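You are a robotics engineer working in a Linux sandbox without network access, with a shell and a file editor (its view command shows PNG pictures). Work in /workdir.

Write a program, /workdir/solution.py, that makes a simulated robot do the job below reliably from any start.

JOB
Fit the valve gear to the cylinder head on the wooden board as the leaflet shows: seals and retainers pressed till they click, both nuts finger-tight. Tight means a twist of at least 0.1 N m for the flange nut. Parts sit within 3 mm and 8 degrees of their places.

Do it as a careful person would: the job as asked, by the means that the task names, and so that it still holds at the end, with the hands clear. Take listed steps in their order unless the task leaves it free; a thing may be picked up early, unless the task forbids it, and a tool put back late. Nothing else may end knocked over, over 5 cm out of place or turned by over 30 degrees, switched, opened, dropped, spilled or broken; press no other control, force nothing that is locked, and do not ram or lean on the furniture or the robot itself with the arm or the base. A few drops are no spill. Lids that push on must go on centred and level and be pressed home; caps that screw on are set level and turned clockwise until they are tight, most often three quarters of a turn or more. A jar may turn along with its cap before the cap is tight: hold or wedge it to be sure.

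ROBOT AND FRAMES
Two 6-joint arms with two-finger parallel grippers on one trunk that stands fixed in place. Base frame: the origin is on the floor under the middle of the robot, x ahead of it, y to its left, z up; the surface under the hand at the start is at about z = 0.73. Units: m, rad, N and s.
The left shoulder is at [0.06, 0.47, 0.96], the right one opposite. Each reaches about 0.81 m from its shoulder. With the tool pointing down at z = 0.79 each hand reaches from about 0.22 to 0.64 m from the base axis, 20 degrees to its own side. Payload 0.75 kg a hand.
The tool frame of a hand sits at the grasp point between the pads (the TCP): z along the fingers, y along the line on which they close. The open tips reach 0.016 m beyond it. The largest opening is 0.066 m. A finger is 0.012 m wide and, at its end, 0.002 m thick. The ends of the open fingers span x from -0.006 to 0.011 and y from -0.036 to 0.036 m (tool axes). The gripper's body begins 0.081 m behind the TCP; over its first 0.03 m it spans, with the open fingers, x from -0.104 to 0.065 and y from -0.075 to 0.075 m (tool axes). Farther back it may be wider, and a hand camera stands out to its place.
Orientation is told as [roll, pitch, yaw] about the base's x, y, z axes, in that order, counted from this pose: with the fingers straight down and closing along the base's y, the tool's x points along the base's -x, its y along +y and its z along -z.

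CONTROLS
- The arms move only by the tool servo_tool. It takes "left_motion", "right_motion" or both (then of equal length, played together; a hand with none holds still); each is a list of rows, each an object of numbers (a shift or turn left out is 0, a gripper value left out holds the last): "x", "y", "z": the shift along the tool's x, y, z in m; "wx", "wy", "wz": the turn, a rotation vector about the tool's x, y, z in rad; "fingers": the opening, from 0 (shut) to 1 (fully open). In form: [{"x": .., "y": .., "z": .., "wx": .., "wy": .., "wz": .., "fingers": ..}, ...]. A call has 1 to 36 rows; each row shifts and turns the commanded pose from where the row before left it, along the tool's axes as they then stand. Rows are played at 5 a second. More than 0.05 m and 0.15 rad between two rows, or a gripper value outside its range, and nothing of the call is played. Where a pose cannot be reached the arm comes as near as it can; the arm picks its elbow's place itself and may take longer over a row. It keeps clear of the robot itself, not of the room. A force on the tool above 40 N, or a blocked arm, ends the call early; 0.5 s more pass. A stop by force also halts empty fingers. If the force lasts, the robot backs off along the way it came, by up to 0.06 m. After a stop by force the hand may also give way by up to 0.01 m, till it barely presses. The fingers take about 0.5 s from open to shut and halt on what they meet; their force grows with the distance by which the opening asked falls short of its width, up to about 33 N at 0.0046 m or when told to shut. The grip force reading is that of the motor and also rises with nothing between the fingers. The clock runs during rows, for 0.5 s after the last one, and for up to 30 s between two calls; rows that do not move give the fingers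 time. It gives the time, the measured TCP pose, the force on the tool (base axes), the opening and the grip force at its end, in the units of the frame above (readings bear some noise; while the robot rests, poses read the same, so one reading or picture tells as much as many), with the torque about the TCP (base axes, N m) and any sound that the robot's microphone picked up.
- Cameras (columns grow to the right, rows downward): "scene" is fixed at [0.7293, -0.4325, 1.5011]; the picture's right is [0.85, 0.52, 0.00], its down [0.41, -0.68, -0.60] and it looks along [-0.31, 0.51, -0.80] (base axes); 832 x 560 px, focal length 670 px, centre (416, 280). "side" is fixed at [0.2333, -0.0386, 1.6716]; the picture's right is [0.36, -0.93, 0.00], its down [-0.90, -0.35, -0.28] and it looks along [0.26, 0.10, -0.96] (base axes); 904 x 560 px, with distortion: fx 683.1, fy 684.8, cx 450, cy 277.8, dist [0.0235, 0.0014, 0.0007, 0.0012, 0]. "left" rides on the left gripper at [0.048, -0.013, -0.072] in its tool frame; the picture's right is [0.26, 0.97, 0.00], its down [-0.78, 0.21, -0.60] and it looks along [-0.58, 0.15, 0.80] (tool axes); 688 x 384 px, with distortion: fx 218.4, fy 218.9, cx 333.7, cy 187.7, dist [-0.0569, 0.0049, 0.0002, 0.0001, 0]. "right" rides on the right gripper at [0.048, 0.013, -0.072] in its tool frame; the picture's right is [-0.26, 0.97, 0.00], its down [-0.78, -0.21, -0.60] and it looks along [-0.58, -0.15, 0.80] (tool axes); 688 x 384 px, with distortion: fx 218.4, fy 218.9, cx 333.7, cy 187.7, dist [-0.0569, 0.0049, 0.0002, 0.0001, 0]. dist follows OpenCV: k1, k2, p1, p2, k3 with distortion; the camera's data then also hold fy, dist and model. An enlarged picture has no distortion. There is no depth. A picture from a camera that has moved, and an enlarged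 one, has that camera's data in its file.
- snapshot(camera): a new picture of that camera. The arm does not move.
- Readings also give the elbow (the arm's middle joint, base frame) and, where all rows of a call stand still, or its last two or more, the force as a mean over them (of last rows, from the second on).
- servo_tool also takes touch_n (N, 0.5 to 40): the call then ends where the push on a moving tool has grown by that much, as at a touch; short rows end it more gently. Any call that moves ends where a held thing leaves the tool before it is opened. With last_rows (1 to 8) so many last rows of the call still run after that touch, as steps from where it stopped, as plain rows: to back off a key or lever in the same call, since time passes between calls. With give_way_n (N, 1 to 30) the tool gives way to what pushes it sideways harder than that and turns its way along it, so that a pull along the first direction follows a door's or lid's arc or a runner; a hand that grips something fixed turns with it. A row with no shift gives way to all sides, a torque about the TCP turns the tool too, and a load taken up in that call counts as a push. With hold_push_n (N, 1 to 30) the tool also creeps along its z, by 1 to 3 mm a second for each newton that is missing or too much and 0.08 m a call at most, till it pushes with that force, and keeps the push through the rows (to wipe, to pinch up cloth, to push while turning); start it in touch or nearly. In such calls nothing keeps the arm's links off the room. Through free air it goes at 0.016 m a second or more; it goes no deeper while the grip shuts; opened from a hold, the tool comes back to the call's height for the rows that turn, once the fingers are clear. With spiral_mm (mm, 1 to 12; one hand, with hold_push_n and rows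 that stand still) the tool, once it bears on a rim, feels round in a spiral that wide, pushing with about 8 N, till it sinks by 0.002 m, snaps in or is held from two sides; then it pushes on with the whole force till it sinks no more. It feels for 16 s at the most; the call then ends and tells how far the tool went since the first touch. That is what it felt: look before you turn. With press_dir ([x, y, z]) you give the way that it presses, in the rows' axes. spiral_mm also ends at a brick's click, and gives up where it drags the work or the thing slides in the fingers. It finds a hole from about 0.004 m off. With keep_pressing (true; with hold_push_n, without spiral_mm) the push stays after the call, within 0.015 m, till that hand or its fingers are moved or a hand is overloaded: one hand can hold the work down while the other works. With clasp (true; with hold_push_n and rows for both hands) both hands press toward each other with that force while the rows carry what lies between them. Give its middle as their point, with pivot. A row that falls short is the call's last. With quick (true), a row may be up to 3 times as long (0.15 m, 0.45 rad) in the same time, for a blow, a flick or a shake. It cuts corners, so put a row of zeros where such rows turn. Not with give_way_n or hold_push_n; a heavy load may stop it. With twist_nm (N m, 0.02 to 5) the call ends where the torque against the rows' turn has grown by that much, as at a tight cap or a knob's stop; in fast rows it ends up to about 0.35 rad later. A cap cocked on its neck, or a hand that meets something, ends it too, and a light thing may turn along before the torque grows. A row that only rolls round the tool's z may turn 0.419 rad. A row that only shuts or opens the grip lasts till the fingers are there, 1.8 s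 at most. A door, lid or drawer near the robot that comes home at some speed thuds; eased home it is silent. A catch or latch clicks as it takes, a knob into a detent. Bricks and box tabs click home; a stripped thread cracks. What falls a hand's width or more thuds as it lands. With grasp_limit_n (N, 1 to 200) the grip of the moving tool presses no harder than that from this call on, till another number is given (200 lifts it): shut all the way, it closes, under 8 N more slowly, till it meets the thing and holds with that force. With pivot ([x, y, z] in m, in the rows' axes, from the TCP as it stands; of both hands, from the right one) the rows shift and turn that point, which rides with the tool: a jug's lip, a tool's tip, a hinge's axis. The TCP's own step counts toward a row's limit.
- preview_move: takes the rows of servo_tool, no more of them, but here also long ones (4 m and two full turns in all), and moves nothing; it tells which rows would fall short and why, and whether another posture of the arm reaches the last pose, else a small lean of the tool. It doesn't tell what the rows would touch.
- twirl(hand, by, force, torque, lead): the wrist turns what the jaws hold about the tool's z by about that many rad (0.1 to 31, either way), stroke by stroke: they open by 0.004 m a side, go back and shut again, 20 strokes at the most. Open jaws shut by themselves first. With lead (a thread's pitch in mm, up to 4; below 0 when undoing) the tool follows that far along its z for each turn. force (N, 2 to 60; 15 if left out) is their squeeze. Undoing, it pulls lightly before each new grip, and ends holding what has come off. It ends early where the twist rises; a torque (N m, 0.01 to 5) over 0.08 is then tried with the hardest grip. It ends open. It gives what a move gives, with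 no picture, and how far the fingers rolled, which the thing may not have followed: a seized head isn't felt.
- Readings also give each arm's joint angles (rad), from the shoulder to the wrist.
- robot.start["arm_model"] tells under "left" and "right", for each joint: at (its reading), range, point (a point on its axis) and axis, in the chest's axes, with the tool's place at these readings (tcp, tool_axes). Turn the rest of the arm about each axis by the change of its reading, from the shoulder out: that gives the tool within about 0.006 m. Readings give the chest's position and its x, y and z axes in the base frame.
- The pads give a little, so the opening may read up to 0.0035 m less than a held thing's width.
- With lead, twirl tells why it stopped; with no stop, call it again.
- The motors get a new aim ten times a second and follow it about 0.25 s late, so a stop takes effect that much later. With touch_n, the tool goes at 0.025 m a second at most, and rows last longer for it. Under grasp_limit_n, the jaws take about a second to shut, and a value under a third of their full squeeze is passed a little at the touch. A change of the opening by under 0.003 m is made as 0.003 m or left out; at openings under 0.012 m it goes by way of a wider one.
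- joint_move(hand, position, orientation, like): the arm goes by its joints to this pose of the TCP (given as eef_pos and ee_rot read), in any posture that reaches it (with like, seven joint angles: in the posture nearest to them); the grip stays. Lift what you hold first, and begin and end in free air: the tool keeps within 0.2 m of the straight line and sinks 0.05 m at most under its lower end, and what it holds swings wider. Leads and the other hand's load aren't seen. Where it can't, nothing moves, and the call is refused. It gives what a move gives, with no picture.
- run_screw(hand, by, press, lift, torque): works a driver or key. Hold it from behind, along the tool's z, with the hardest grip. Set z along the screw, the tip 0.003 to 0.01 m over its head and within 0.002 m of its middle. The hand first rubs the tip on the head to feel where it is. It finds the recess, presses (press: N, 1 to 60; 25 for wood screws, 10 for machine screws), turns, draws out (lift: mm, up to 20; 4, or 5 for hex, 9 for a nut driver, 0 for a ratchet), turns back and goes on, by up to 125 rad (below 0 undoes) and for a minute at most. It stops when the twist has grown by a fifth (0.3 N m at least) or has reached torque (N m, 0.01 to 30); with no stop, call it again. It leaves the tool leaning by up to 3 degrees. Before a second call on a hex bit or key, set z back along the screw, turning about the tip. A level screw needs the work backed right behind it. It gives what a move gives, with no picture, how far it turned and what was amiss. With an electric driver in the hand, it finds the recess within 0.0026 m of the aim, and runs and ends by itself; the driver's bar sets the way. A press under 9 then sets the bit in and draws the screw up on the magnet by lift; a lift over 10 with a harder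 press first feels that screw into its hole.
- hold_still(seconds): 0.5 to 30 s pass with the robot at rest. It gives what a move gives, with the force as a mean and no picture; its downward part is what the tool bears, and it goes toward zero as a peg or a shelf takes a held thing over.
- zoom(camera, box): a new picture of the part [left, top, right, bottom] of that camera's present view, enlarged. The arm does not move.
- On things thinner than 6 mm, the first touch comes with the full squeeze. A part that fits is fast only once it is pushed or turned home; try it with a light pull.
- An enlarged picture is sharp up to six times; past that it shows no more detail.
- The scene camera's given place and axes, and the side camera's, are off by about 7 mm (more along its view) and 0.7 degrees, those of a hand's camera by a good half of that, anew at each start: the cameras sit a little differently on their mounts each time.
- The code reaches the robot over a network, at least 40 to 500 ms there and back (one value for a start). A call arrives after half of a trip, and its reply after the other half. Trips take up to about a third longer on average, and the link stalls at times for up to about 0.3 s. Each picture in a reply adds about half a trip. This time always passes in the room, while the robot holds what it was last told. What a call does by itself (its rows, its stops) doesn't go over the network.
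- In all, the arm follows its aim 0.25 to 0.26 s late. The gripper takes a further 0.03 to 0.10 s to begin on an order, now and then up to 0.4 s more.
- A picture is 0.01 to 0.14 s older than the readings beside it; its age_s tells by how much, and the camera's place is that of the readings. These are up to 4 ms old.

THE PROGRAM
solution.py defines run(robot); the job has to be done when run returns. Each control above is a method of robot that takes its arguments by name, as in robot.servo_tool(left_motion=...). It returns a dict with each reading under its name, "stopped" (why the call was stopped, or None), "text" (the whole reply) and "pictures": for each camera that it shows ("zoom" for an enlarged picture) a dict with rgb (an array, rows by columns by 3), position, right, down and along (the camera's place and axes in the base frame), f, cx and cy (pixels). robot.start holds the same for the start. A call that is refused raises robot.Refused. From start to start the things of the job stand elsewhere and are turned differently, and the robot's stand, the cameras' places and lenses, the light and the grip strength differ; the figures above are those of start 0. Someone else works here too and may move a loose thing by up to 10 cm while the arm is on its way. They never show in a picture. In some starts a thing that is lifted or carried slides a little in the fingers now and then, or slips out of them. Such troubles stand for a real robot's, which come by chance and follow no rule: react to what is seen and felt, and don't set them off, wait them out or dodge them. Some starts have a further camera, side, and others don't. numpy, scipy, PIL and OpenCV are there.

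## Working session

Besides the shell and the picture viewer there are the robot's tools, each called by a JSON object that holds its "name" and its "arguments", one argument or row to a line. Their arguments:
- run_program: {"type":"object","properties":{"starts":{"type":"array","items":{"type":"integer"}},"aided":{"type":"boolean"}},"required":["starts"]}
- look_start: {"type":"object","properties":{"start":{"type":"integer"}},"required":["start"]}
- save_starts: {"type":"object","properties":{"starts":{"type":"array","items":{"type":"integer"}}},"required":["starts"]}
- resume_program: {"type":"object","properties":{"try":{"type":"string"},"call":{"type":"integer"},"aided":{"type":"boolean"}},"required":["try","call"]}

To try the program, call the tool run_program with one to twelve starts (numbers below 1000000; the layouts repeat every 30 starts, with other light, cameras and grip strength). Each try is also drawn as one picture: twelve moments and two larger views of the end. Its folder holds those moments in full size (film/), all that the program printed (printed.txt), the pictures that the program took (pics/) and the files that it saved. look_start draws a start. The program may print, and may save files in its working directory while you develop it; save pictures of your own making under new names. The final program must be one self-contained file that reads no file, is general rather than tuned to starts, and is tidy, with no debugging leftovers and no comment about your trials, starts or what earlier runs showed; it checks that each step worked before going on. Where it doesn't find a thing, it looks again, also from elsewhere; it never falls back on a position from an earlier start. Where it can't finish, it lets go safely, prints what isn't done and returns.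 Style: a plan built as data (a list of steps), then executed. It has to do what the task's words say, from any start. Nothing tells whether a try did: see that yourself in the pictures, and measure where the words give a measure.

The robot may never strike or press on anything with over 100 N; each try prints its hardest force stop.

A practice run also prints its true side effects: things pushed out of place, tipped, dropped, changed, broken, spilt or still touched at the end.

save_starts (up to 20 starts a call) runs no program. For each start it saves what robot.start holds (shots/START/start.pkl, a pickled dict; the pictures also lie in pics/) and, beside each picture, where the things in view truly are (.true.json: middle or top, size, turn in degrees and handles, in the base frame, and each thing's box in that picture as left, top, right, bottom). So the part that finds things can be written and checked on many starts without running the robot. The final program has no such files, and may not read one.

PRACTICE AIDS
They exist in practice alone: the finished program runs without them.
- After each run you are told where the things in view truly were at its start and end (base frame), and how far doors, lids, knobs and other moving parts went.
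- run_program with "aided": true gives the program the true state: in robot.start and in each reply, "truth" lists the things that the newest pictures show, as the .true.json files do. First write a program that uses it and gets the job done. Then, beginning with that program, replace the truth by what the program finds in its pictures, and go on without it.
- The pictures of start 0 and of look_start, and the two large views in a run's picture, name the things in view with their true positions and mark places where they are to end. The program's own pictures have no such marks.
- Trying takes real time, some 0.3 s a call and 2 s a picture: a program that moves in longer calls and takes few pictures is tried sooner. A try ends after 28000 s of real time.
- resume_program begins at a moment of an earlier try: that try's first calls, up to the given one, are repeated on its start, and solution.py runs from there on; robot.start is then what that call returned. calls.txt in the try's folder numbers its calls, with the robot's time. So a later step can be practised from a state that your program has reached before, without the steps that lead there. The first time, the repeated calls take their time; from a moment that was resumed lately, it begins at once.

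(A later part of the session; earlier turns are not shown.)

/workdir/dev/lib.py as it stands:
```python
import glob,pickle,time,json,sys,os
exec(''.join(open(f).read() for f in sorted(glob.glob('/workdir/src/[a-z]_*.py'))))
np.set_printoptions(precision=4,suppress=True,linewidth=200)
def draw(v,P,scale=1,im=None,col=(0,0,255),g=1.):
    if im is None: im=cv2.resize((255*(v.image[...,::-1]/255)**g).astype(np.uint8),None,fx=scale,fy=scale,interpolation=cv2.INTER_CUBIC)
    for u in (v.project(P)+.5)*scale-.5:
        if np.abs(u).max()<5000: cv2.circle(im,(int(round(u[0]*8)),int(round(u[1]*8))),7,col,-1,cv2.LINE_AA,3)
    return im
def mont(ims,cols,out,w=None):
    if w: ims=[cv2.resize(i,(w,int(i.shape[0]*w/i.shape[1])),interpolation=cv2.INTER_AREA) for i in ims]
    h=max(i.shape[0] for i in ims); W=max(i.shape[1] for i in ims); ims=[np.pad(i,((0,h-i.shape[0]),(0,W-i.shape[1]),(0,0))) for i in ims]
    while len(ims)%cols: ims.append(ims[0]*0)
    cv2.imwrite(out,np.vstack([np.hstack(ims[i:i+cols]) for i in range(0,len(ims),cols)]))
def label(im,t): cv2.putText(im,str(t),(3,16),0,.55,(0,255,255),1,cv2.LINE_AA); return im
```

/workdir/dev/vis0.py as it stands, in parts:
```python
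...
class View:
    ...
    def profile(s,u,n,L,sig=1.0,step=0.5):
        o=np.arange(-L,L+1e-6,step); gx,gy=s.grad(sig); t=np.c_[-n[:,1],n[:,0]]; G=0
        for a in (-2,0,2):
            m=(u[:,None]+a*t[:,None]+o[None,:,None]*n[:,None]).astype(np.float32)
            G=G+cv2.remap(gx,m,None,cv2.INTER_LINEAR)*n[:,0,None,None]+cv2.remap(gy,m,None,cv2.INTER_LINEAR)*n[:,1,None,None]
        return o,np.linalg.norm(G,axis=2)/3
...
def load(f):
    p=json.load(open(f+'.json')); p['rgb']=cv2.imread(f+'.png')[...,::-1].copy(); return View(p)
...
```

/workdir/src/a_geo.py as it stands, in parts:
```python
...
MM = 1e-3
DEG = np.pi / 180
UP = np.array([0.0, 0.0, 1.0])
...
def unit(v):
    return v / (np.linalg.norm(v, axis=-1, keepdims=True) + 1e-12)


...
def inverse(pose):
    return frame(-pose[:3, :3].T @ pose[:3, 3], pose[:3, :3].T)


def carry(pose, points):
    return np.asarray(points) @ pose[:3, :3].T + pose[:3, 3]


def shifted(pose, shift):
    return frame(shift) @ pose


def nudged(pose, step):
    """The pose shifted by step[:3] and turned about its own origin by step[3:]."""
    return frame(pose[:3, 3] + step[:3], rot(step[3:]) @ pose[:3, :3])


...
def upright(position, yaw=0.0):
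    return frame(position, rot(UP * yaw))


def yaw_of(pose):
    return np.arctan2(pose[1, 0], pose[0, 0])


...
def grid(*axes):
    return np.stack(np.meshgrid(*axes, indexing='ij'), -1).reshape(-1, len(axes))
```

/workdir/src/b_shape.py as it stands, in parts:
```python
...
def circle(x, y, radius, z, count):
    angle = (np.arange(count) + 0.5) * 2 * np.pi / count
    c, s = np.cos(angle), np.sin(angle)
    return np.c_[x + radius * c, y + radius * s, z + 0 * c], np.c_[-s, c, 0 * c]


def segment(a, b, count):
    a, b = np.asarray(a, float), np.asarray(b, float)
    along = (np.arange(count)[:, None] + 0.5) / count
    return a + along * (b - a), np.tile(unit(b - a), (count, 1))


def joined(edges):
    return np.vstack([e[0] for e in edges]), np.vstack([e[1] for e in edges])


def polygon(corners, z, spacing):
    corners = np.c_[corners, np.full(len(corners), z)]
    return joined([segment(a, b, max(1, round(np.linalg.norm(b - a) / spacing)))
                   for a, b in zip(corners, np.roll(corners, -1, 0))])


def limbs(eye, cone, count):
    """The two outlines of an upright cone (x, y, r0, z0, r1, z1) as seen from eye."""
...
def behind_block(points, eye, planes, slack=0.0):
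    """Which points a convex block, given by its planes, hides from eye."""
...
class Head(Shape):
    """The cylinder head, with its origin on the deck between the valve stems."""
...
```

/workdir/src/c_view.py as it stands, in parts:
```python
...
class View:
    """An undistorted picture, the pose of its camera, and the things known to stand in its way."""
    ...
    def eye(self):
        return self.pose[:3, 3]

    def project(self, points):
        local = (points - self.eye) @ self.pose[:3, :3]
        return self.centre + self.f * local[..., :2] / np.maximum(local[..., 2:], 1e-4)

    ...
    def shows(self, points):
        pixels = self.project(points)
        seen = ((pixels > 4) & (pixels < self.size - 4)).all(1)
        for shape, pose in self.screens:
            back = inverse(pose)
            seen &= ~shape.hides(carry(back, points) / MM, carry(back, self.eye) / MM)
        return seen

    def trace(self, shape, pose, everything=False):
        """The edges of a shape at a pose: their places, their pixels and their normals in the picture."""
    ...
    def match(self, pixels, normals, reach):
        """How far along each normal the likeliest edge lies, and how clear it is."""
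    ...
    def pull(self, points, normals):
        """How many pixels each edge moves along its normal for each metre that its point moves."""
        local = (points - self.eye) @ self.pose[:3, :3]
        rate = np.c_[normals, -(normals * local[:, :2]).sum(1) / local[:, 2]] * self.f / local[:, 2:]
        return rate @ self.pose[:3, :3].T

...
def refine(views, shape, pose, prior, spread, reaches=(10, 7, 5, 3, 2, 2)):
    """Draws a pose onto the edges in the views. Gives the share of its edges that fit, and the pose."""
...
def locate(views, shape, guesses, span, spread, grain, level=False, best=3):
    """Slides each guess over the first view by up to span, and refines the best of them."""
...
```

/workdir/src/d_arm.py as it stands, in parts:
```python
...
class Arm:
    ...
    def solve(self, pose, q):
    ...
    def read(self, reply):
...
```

View /workdir/v/b.png

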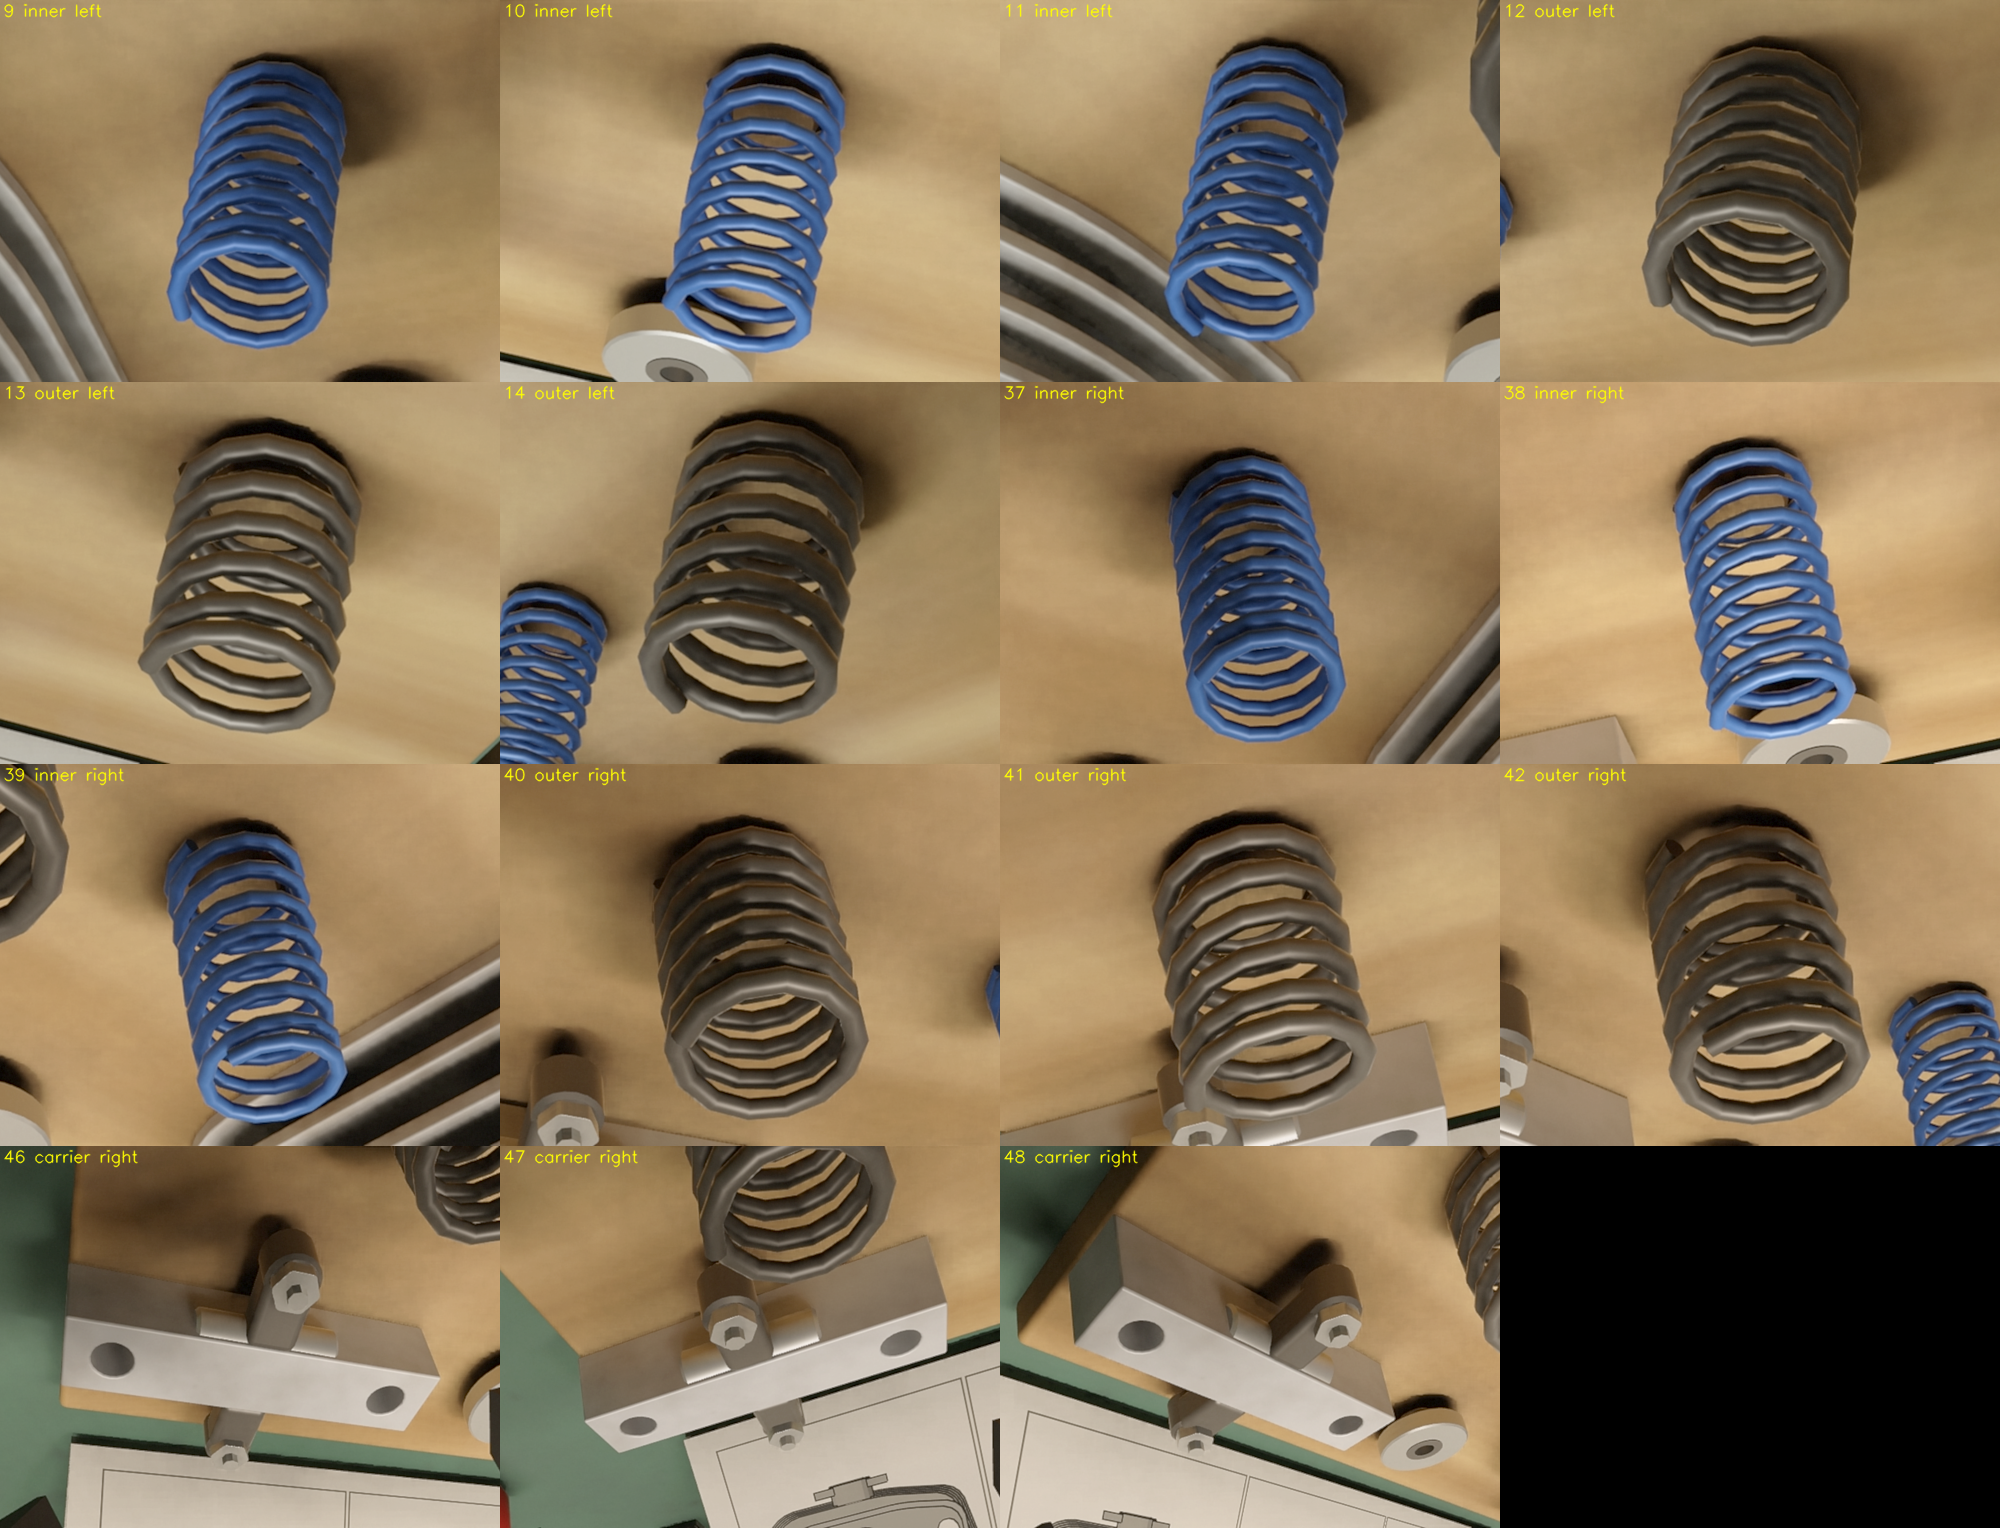

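View /workdir/v/a.png

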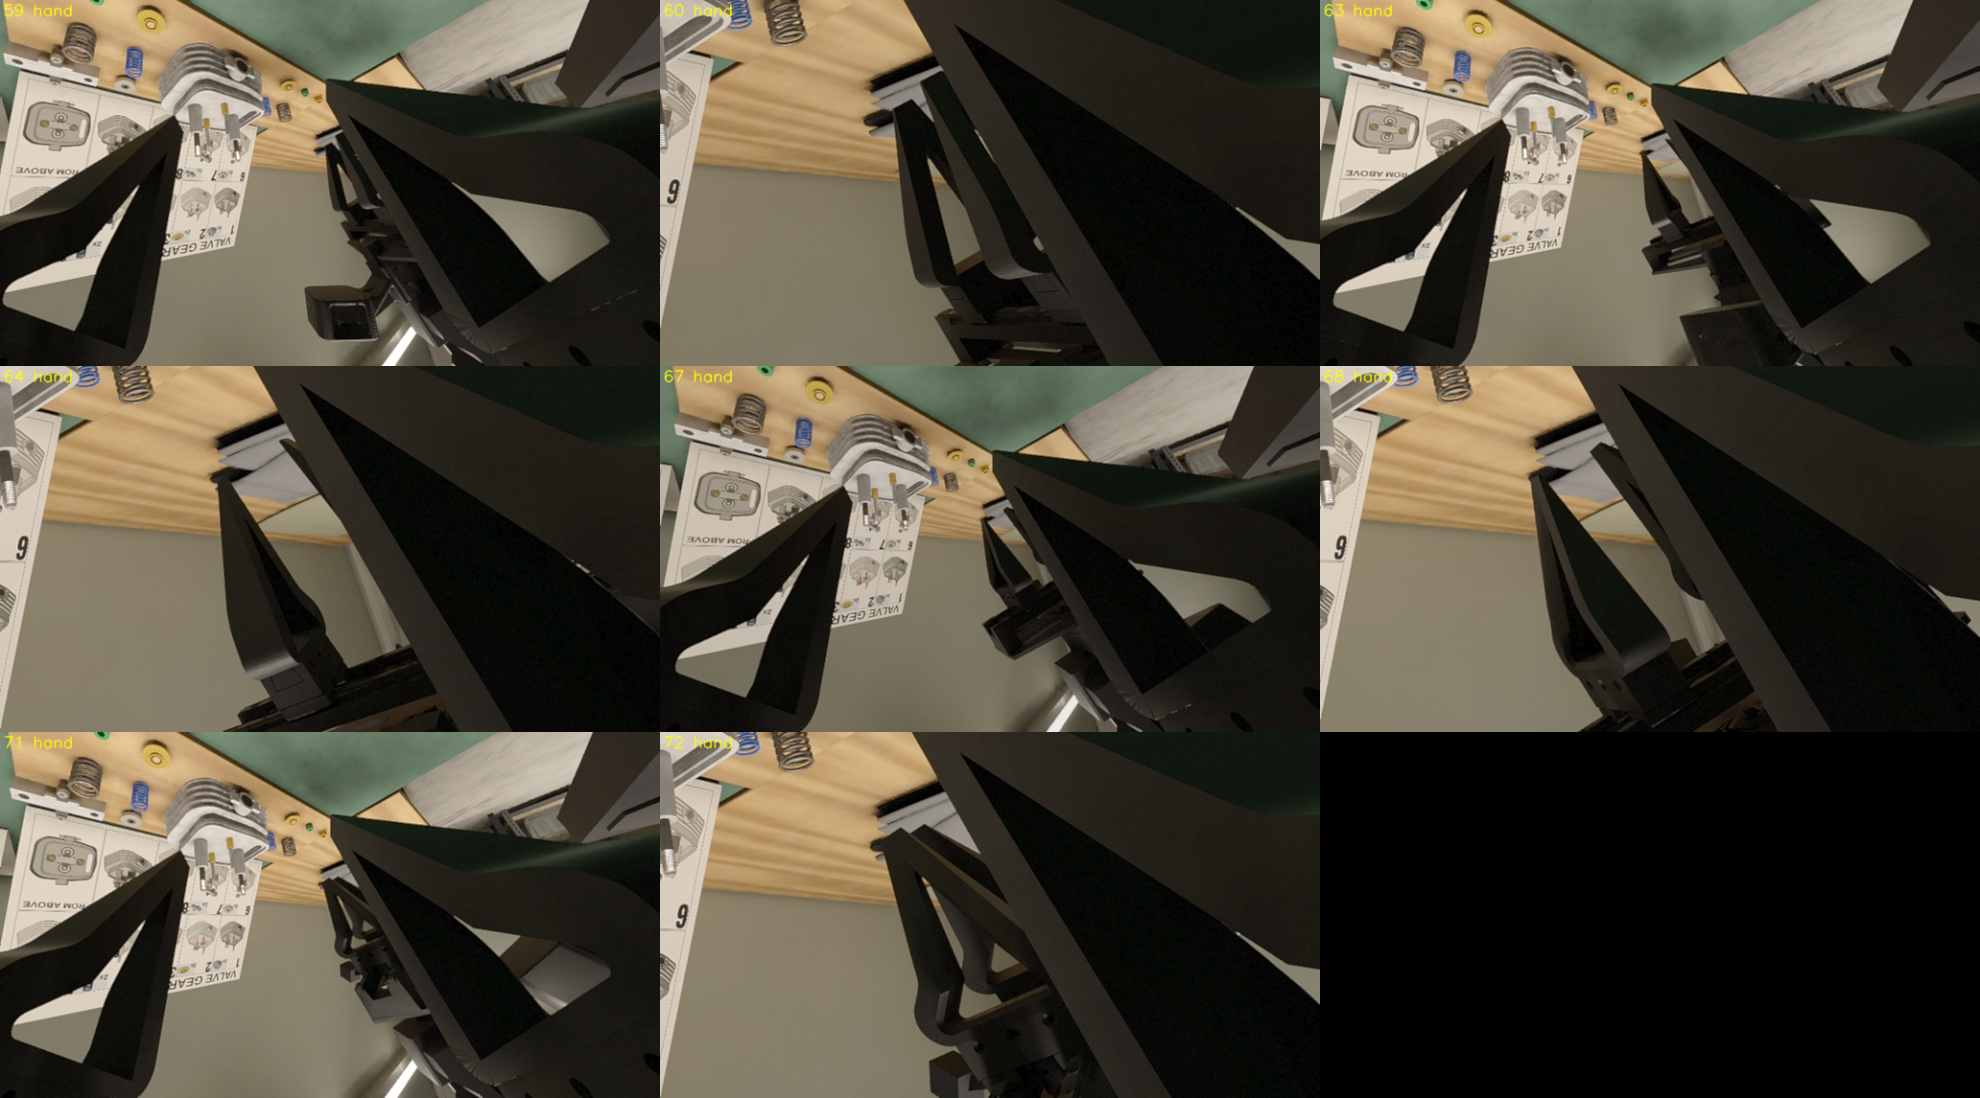

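```bash
cd /workdir/src; cat > b_shape2.py <<'E'
class Ring(Shape):
    """A turned part, with its origin in the middle of its foot. The profile runs up its outside."""
    period = 0.0

    def __init__(self, profile, marks):
        self.cones = [(0, 0, *a, *b) for a, b in zip(profile, profile[1:]) if b[1] - a[1] > 0.25]
        self.fixed = joined([circle(0, 0, r, z, int(16 + 4 * r)) for r, z in marks])
        self.radius, self.height = np.max(profile, 0) * MM
        self.middle = UP * self.height / 2
        self.top = joined([circle(0, 0, r, marks[-1][1], int(16 + 4 * r)) for r, z in marks if marks[-1][1] - z < 1])

    def outline(self, eye):
        return joined([self.fixed] + [limbs(eye, c, round(c[5] - c[3]) + 1) for c in self.cones if c[5] - c[3] > 2])


class Nut(Ring):
    period = 60 * DEG

    def __init__(self, flats=13.0, flange=8.5, brim=1.2, neck=2.0, height=12.0, bore=4.0):
        super().__init__([(flange, 0), (flange, brim), (flats / 2, neck), (flats / 2, height)],
                         [(flange, 0), (flange, brim), (bore, height)])
        angles = (np.arange(6) + 0.5) * self.period
        corners = np.c_[np.cos(angles), np.sin(angles)] * flats / 3 ** 0.5
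        self.fixed = joined([self.fixed, polygon(corners, height, 0.9)]
                            + [segment([x, y, neck], [x, y, height], 9) for x, y in corners])
        self.block = ConvexHull([(x, y, z) for x, y in corners for z in (neck, height)]).equations
        self.cones = self.cones[:-1]

    def outline(self, eye):
        return self.fixed

    def hides(self, points, eye):
        return super().hides(points, eye) | behind_block(points, eye, self.block, 0.1)


class Spring(Shape):
    """A coil of twelve straight pieces a turn, with its origin in the middle of its foot."""
    period = 360 * DEG

    def __init__(self, coil, wire, turns, low, high):
        steps = np.arange(round(turns * 12) + 1)
        knots = np.c_[coil * np.cos(steps * np.pi / 6), coil * np.sin(steps * np.pi / 6),
                      low + (high - low) * steps / steps[-1]]
        self.path, self.way = joined([segment(a, b, 2) for a, b in zip(knots, knots[1:])])
        self.coil, self.wire, self.low, self.high, self.pitch = coil, wire, low, high, (high - low) / turns
        self.radius, self.height = (coil + wire) * MM, (high + low) * MM
        self.middle = UP * self.height / 2
        self.top = joined([circle(0, 0, coil * 0.98 + side * wire, high - self.pitch / 2, 40) for side in (-1, 1)])

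    def outline(self, eye):
        across = self.wire * unit(np.cross(self.way, eye - self.path))
        return np.vstack([self.path + across, self.path - across]), np.vstack([self.way, self.way])

    def hides(self, points, eye):
        sight = unit(eye - self.path)
        local = eye - points
        nearer = np.linalg.norm(local, axis=1)[:, None] - np.linalg.norm(eye - self.path, axis=1) > 1.5 * self.wire
        cover = np.hypot(self.wire * 0.9, 0.08 * self.coil) / np.linalg.norm(eye - self.path, axis=1)
        return (nearer & (unit(local) @ sight.T > np.cos(cover))).any(1)


class Carrier(Shape):
    """The rocker carrier, its bar along y, with its origin in the middle of its foot."""
    period = 180 * DEG

    def __init__(self, width=8.0, length=42.0, height=18.0, bore=4.5, arm=5.0, reach=24.0, tip=17.0):
        corners = np.array([(1, 1), (-1, 1), (-1, -1), (1, -1)]) * [width, length]
        self.top = joined([polygon(corners, height, 1.5)] + [circle(0, y, bore, height, 30) for _, y in Head.STUDS])
        self.fixed = joined([self.top, polygon(corners, 0, 2.5)] + [segment([x, y, 0], [x, y, height], 9) for x, y in corners])
        self.block = ConvexHull([(x, y, z) for x, y in corners for z in (0, height)]).equations
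        self.rocker = ConvexHull(grid([-reach - arm, reach + arm], [-arm, arm], [3, tip - 2])).equations
        self.radius, self.height = np.hypot(width, length) * MM, height * MM
        self.middle = UP * self.height / 2

    def outline(self, eye):
        return self.fixed

    def hides(self, points, eye):
        return behind_block(points, eye, self.block, 0.1) | behind_block(points, eye, self.rocker)


E
mv b_shape.py b_shape1.py; cd ../dev; cat > fitm.py <<'E'
from lib import *
def views(tag,runs=('012_start12','012_start5')):
    G=[]
    for r in runs:
        D=pickle.load(open(f'/workdir/runs/{r}/log.pkl','rb')); off=D['head'][:3,3]-[.54,.015,.798]
        for h in('left','right'):
            L=[l for l in D['LOG'] if l['tag']==tag and l['h']==h]
            if L: G.append(([View(l['pic'],l['pose']) for l in L],L[0]['P']+off))
    return G
def fit(tag,make,m,foot,Ls=(8,6,4,3,2.5,2,2,2),fixed=(),show=None,sig=1.):
    S=make(m); V=[]
    for vs,P in views(tag):
        yaws=np.arange(0,S.period-1e-6,10*DEG) if S.period else [0]
        P=P*[1,1,0]+[0,0,foot]; sp=[.003]*3+[1e-4,1e-4,.1 if S.period else 1e-4]
        sc,T=locate(vs,S,[upright(P,y) for y in yaws],.006,sp,.0004,level=True,best=5) if len(vs)==1 else locate(vs[:1],S,[upright(P,y) for y in yaws],.006,sp,.0004,level=True,best=5)
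        sc,T=refine(vs,S,T,T,sp,(14,10,7,5,3)); print(round(sc,2),((T[:3,3]-P)*1e3).round(1),round(yaw_of(T)/DEG,1))
        V.append(dict(vs=vs,T=T,d=np.zeros((len(vs),3))))
    keys=[k for k in m if k not in fixed]
    for L in Ls:
        S=make(m); n=len(keys)+sum(4+3*len(g['vs']) for g in V); A=np.zeros((n,n)); b=np.zeros(n); o=len(keys); A[:o,:o]=np.eye(o)/sig**2; sc=[]
        Sk=[make(dict(m,**{k:m[k]+1e-4})) for k in keys]
        for g in V:
            g['o']=o; A[o:o+4,o:o+4]+=np.eye(4)*1e2
            for i,v in enumerate(g['vs']):
                T=shifted(g['T'],g['d'][i]); eye=carry(inverse(T),v.eye)/MM; P0,W=S.outline(eye); ok=~S.hides(P0,eye)&v.shows(carry(T,P0*MM))
                P,u,nn=v.trace(S,T); d,w=v.match(u,nn,L); sc.append((w*np.exp(-d*d/2)).mean()); w=w/(1+(d/(L*.35))**2)**2; pull=v.pull(P,nn); J=np.zeros((len(P),n))
                for j,s in enumerate(Sk):
                    P1=s.outline(eye)[0]
                    if len(P1)==len(P0): J[:,j]=(((P1-P0)[ok]*MM@T[:3,:3].T)*pull).sum(1)/1e-4
                J[:,o:o+3]=pull; J[:,o+3]=np.cross(P-T[:3,3],pull)[:,2]; c=o+4+3*i; J[:,c:c+3]=pull
                A+=J.T@(w[:,None]*J); b+=J.T@(w*d); A[c:c+3,c:c+3]+=np.eye(3)/.00015**2; b[c:c+3]-=g['d'][i]/.00015**2
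            o+=4+3*len(g['vs'])
        x=np.linalg.solve(A,b)
        for k,e in zip(keys,x): m[k]+=e
        for g in V: o=g['o']; g['T']=nudged(g['T'],np.r_[x[o:o+3],0,0,x[o+3]]); g['d']+=x[o+4:o+4+3*len(g['vs'])].reshape(-1,3)
    print(tag,np.round(np.mean(sc),2),{k:round(float(v),2) for k,v in m.items()},'z',[round(g['T'][2,3]*1e3,1) for g in V],'d',np.abs(np.vstack([g['d'] for g in V])).max(0)*1e3)
    S=make(m); ims=[]
    for g in V[:2]:
        v=g['vs'][1]; im=draw(v,v.trace(S,shifted(g['T'],g['d'][1]))[0],2,g=.7); c=(v.project(carry(g['T'],S.middle))*2).astype(int); r=show or 300
        ims.append(im[max(0,c[1]-r):c[1]+r,max(0,c[0]-r):c[0]+r])
    return ims
if __name__=='__main__':
    ims=[]
    ims+=fit('seat',lambda m:Ring([(m['r'],0),(m['r'],m['z1']),(m['r2'],m['z2']),(m['c'],m['z2']),(m['c'],m['z3']),(m['c2'],m['h'])],[(m['r'],0),(m['r'],m['z1']),(m['r2'],m['z2']),(m['c'],m['z2']),(m['c'],m['z3']),(m['b'],m['h'])]),dict(r=13,z1=.8,r2=12.3,z2=1.5,c=6.2,z3=4.4,c2=5.7,h=5,b=5.3),.7515,fixed=('c2',))
    ims+=fit('seal',lambda m:Ring([(m['r'],0),(m['r'],m['z1']),(m['r'],m['z4']),(m['r2'],m['h'])],[(m['r'],0),(m['r'],m['z1']),(m['r'],m['z2']),(m['r'],m['z3']),(m['r'],m['z4']),(m['b'],m['h'])]),dict(r=6,z1=5.5,z2=8.5,z3=9.5,z4=11.3,r2=5.3,h=12,b=2.9),.7435,fixed=('r2',))
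    ims+=fit('retainer',lambda m:Ring([(6,0),(6,m['z1']),(m['r'],m['z1']),(m['r'],m['z2']),(m['r2'],11.5)],[(m['r'],m['z1']),(m['r'],m['z2']),(m['c'],11.5),(m['b'],11.5)]),dict(r=13,z1=6,z2=11,r2=12.4,c=5.5,b=3),.7435,fixed=('r2',))
    ims+=fit('nut',lambda m:Nut(**m),dict(flats=13.0, flange=8.5, brim=1., neck=2.0, height=12.0, bore=4.0),.7435,fixed=('neck',))
    mont(ims,4,'/workdir/v/a.png',500)
E
python3 fitm.py
```

```text
0.19 [-0.7  0.8  1. ] -0.0
0.24 [ 0.4 -0.9  1.2] 0.0
0.22 [1.3 0.7 0.8] 0.0
0.22 [-1.8  0.1  1.2] 0.0
seat 0.32 {'r': 13.23, 'z1': 1.17, 'r2': 12.91, 'z2': 1.46, 'c': 6.05, 'z3': 4.34, 'c2': 5.7, 'h': 5.24, 'b': 5.37} z [np.float64(752.1), np.float64(752.1), np.float64(751.8), np.float64(752.4)] d [0.061  0.0493 0.0783]
0.35 [-2.1  1.5  2.9] 0.0
0.39 [-1.2 -1.7  3.4] -0.0
0.36 [0.2 1.3 3. ] 0.0
0.36 [-4.6 -0.8  3.4] -0.0
seal 0.38 {'r': 6.04, 'z1': 5.52, 'z2': 8.41, 'z3': 9.42, 'z4': 11.27, 'r2': 5.3, 'h': 11.85, 'b': 2.83} z [np.float64(746.4), np.float64(746.9), np.float64(746.7), np.float64(746.9)] d [0.0133 0.0246 0.0144]
0.26 [-0.4  1.5  1.4] -0.0
0.29 [1.2 0.1 0.3] -0.0
0.23 [-0.6  0.8  3.9] 0.0
0.25 [-3.5 -1.9  2.8] -0.0
retainer 0.36 {'r': 13.21, 'z1': 5.77, 'z2': 10.75, 'r2': 12.4, 'c': 5.55, 'b': 2.96} z [np.float64(745.6), np.float64(743.8), np.float64(746.5), np.float64(745.6)] d [0.0662 0.4076 0.1698]
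0.22 [-0.4  0.7  0.3] 30.0
0.25 [ 0.4 -0.8  1.1] 26.5
0.25 [2.3 0.5 0.6] 29.3
0.24 [-3.2  0.2  0.3] 29.9
nut 0.59 {'flats': 14.13, 'flange': 8.98, 'brim': 0.98, 'neck': 2.0, 'height': 12.1, 'bore': 4.3} z [np.float64(743.5), np.float64(743.9), np.float64(743.7), np.float64(743.5)] d [0.1362 0.2342 0.1571]
```

View /workdir/v/a.png

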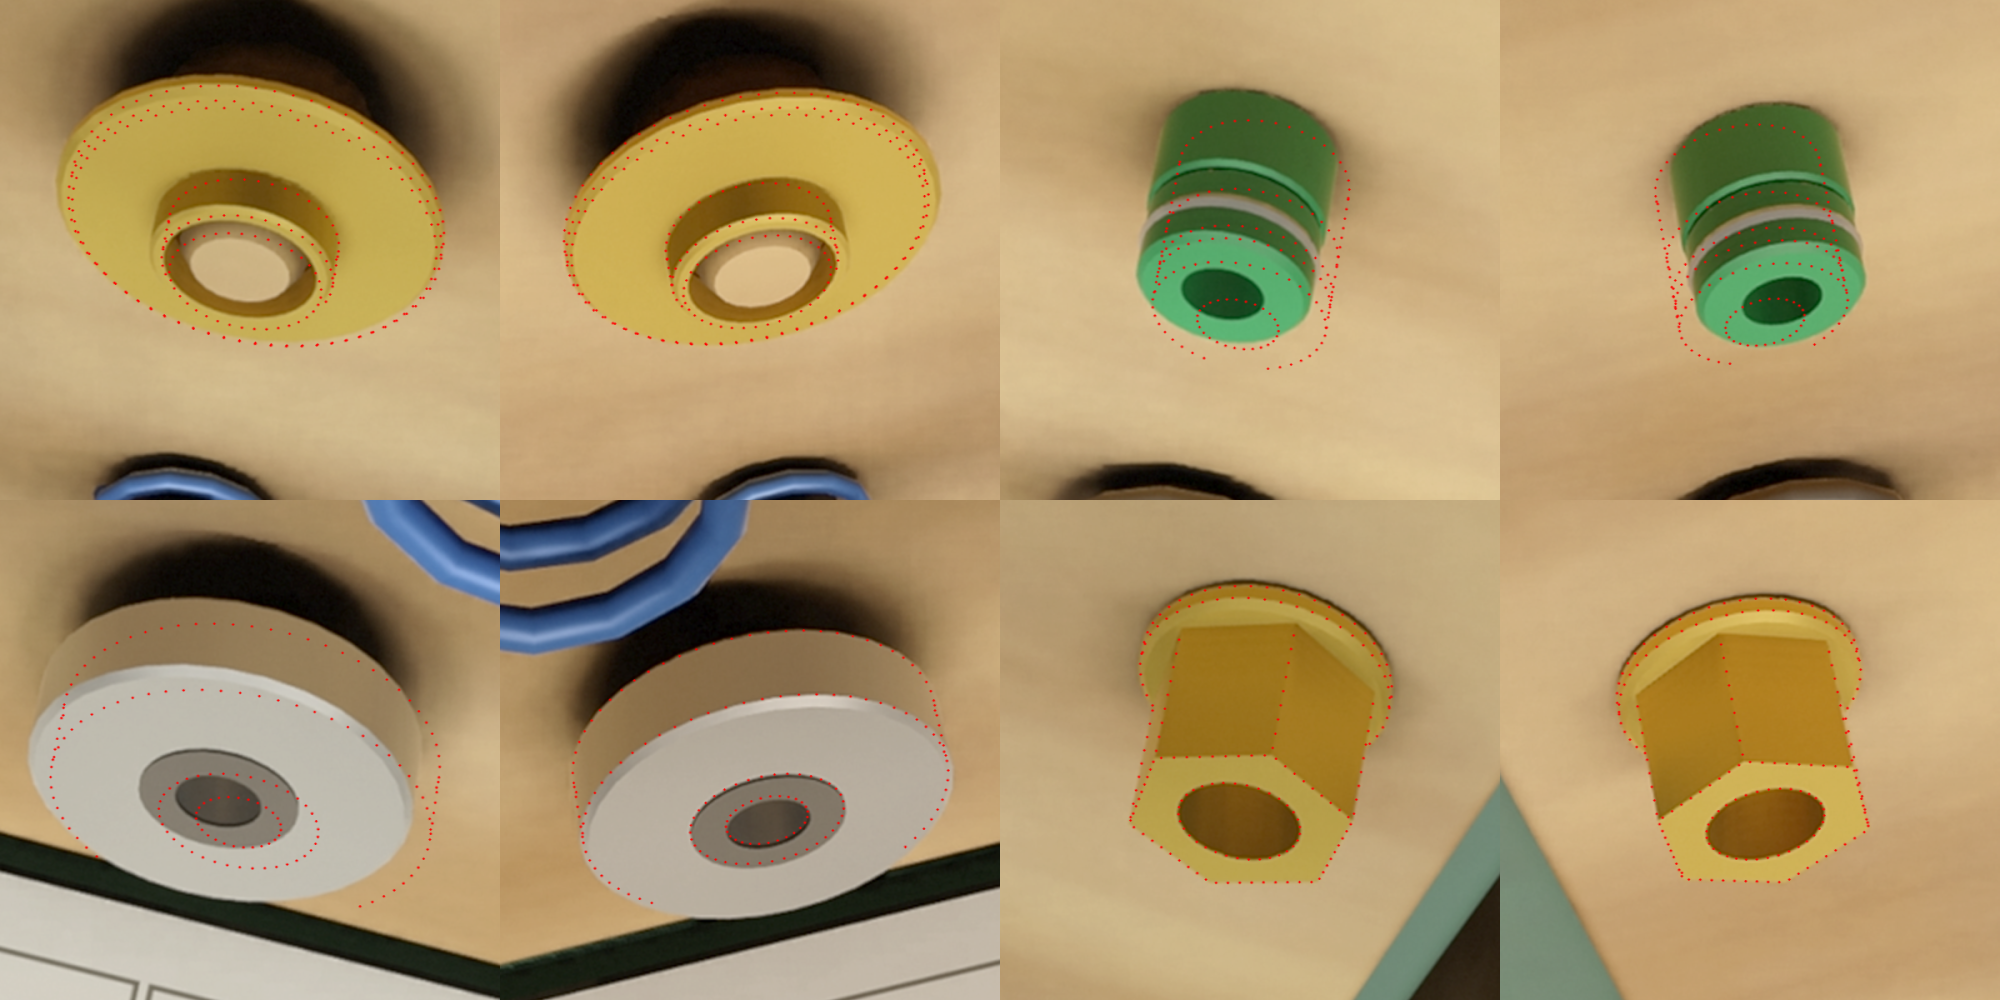

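```bash
cd /workdir/dev; sed -i 's/sp=\[.003\]\*3+/sp=[.003,.003,.00005]+/; s/; print(round(sc,2),((T/; 0 and print(round(sc,2),((T/' fitm.py; python3 - <<'E'
s=open('fitm.py').read(); a=s.index("if __name__"); open('fitm.py','w').write(s[:a].replace("[round(g['T'][2,3]*1e3,1) for g in V]","np.array([round(g['T'][2,3]*1e3,1) for g in V])"))
E
cat > t16.py <<'E'
from fitm import *
ims=[]
ims+=fit('seat',lambda m:Ring([(m['r'],0),(m['r'],m['z1']),(m['r2'],m['z2']),(m['c'],m['z2']),(m['c'],m['z3']),(m['c2'],m['h'])],[(m['r'],0),(m['r'],m['z1']),(m['c'],m['z2']),(m['c'],m['z3']),(m['b'],m['h'])]),dict(r=14,z1=.8,r2=13.2,z2=1.5,c=6.7,z3=4.5,c2=6.2,h=5,b=5.5),.7515,fixed=('c2','r2'))
ims+=fit('seal',lambda m:Ring([(m['r'],0),(m['r'],m['z1']),(m['r3'],m['z1']),(m['r3'],m['z4']),(m['r2'],m['h'])],[(m['r'],0),(m['r'],m['z1']),(m['r'],m['z2']),(m['r'],m['z3']),(m['r3'],m['z4']),(m['b'],m['h'])]),dict(r=6.5,r3=6.3,z1=5.5,z2=8.5,z3=9.5,z4=11.3,r2=5.5,h=12,b=3),.7435,fixed=('r2',))
ims+=fit('retainer',lambda m:Ring([(6,0),(6,m['z1']),(m['r'],m['z1']),(m['r'],m['z2']),(m['r2'],m['h'])],[(m['r'],m['z1']),(m['r'],m['z2']),(m['r2'],m['h']),(m['c'],m['h']),(m['b'],m['h'])]),dict(r=13.5,z1=5.5,z2=10.8,r2=12.9,c=5.6,b=3,h=11.5),.7435,fixed=('h',))
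ims+=fit('inner',lambda m:Spring(m['coil'],m['wire'],8,m['low'],m['high']),dict(coil=8.4,wire=1.1,low=1.1,high=32.9),.7435,show=350)
ims+=fit('outer',lambda m:Spring(m['coil'],m['wire'],6,m['low'],m['high']),dict(coil=11.9,wire=1.6,low=1.6,high=32.4),.7435,show=350)
ims+=fit('carrier',lambda m:Carrier(**m),dict(width=8.,length=42.,height=18.,bore=4.5),.7435,show=450)
mont(ims,4,'/workdir/v/a.png',500)
E
python3 t16.py
```

```text
seat 0.62 {'r': 13.87, 'z1': 0.0, 'r2': 13.2, 'z2': 1.37, 'c': 6.54, 'z3': 4.18, 'c2': 6.2, 'h': 4.53, 'b': 5.41} z [751.6 751.9 751.9 752.2] d [0.2605 0.1018 0.2198]
seal 0.64 {'r': 6.33, 'r3': 6.19, 'z1': 5.81, 'z2': 8.69, 'z3': 9.73, 'z4': 11.47, 'r2': 5.5, 'h': 12.05, 'b': 2.9} z [743.4 743.8 743.4 743.8] d [0.0451 0.1093 0.0871]
retainer 0.61 {'r': 13.5, 'z1': 5.82, 'z2': 10.89, 'r2': 13.02, 'c': 5.69, 'b': 2.98, 'h': 11.5} z [743.3 743.5 743.4 743. ] d [0.2222 0.1623 0.2289]
inner 0.3 {'coil': 8.39, 'wire': 1.1, 'low': 1.07, 'high': 32.93} z [743.6 743.6 743.6 743.6] d [0.022  0.0597 0.0322]
outer 0.31 {'coil': 11.9, 'wire': 1.62, 'low': 1.68, 'high': 32.35} z [743.5 743.8 743.7 743.7] d [0.0707 0.0542 0.1034]
carrier 0.74 {'width': 8.98, 'length': 41.9, 'height': 18.06, 'bore': 4.46} z [743.4 742.9] d [0.0976 0.0586 0.1108]
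```

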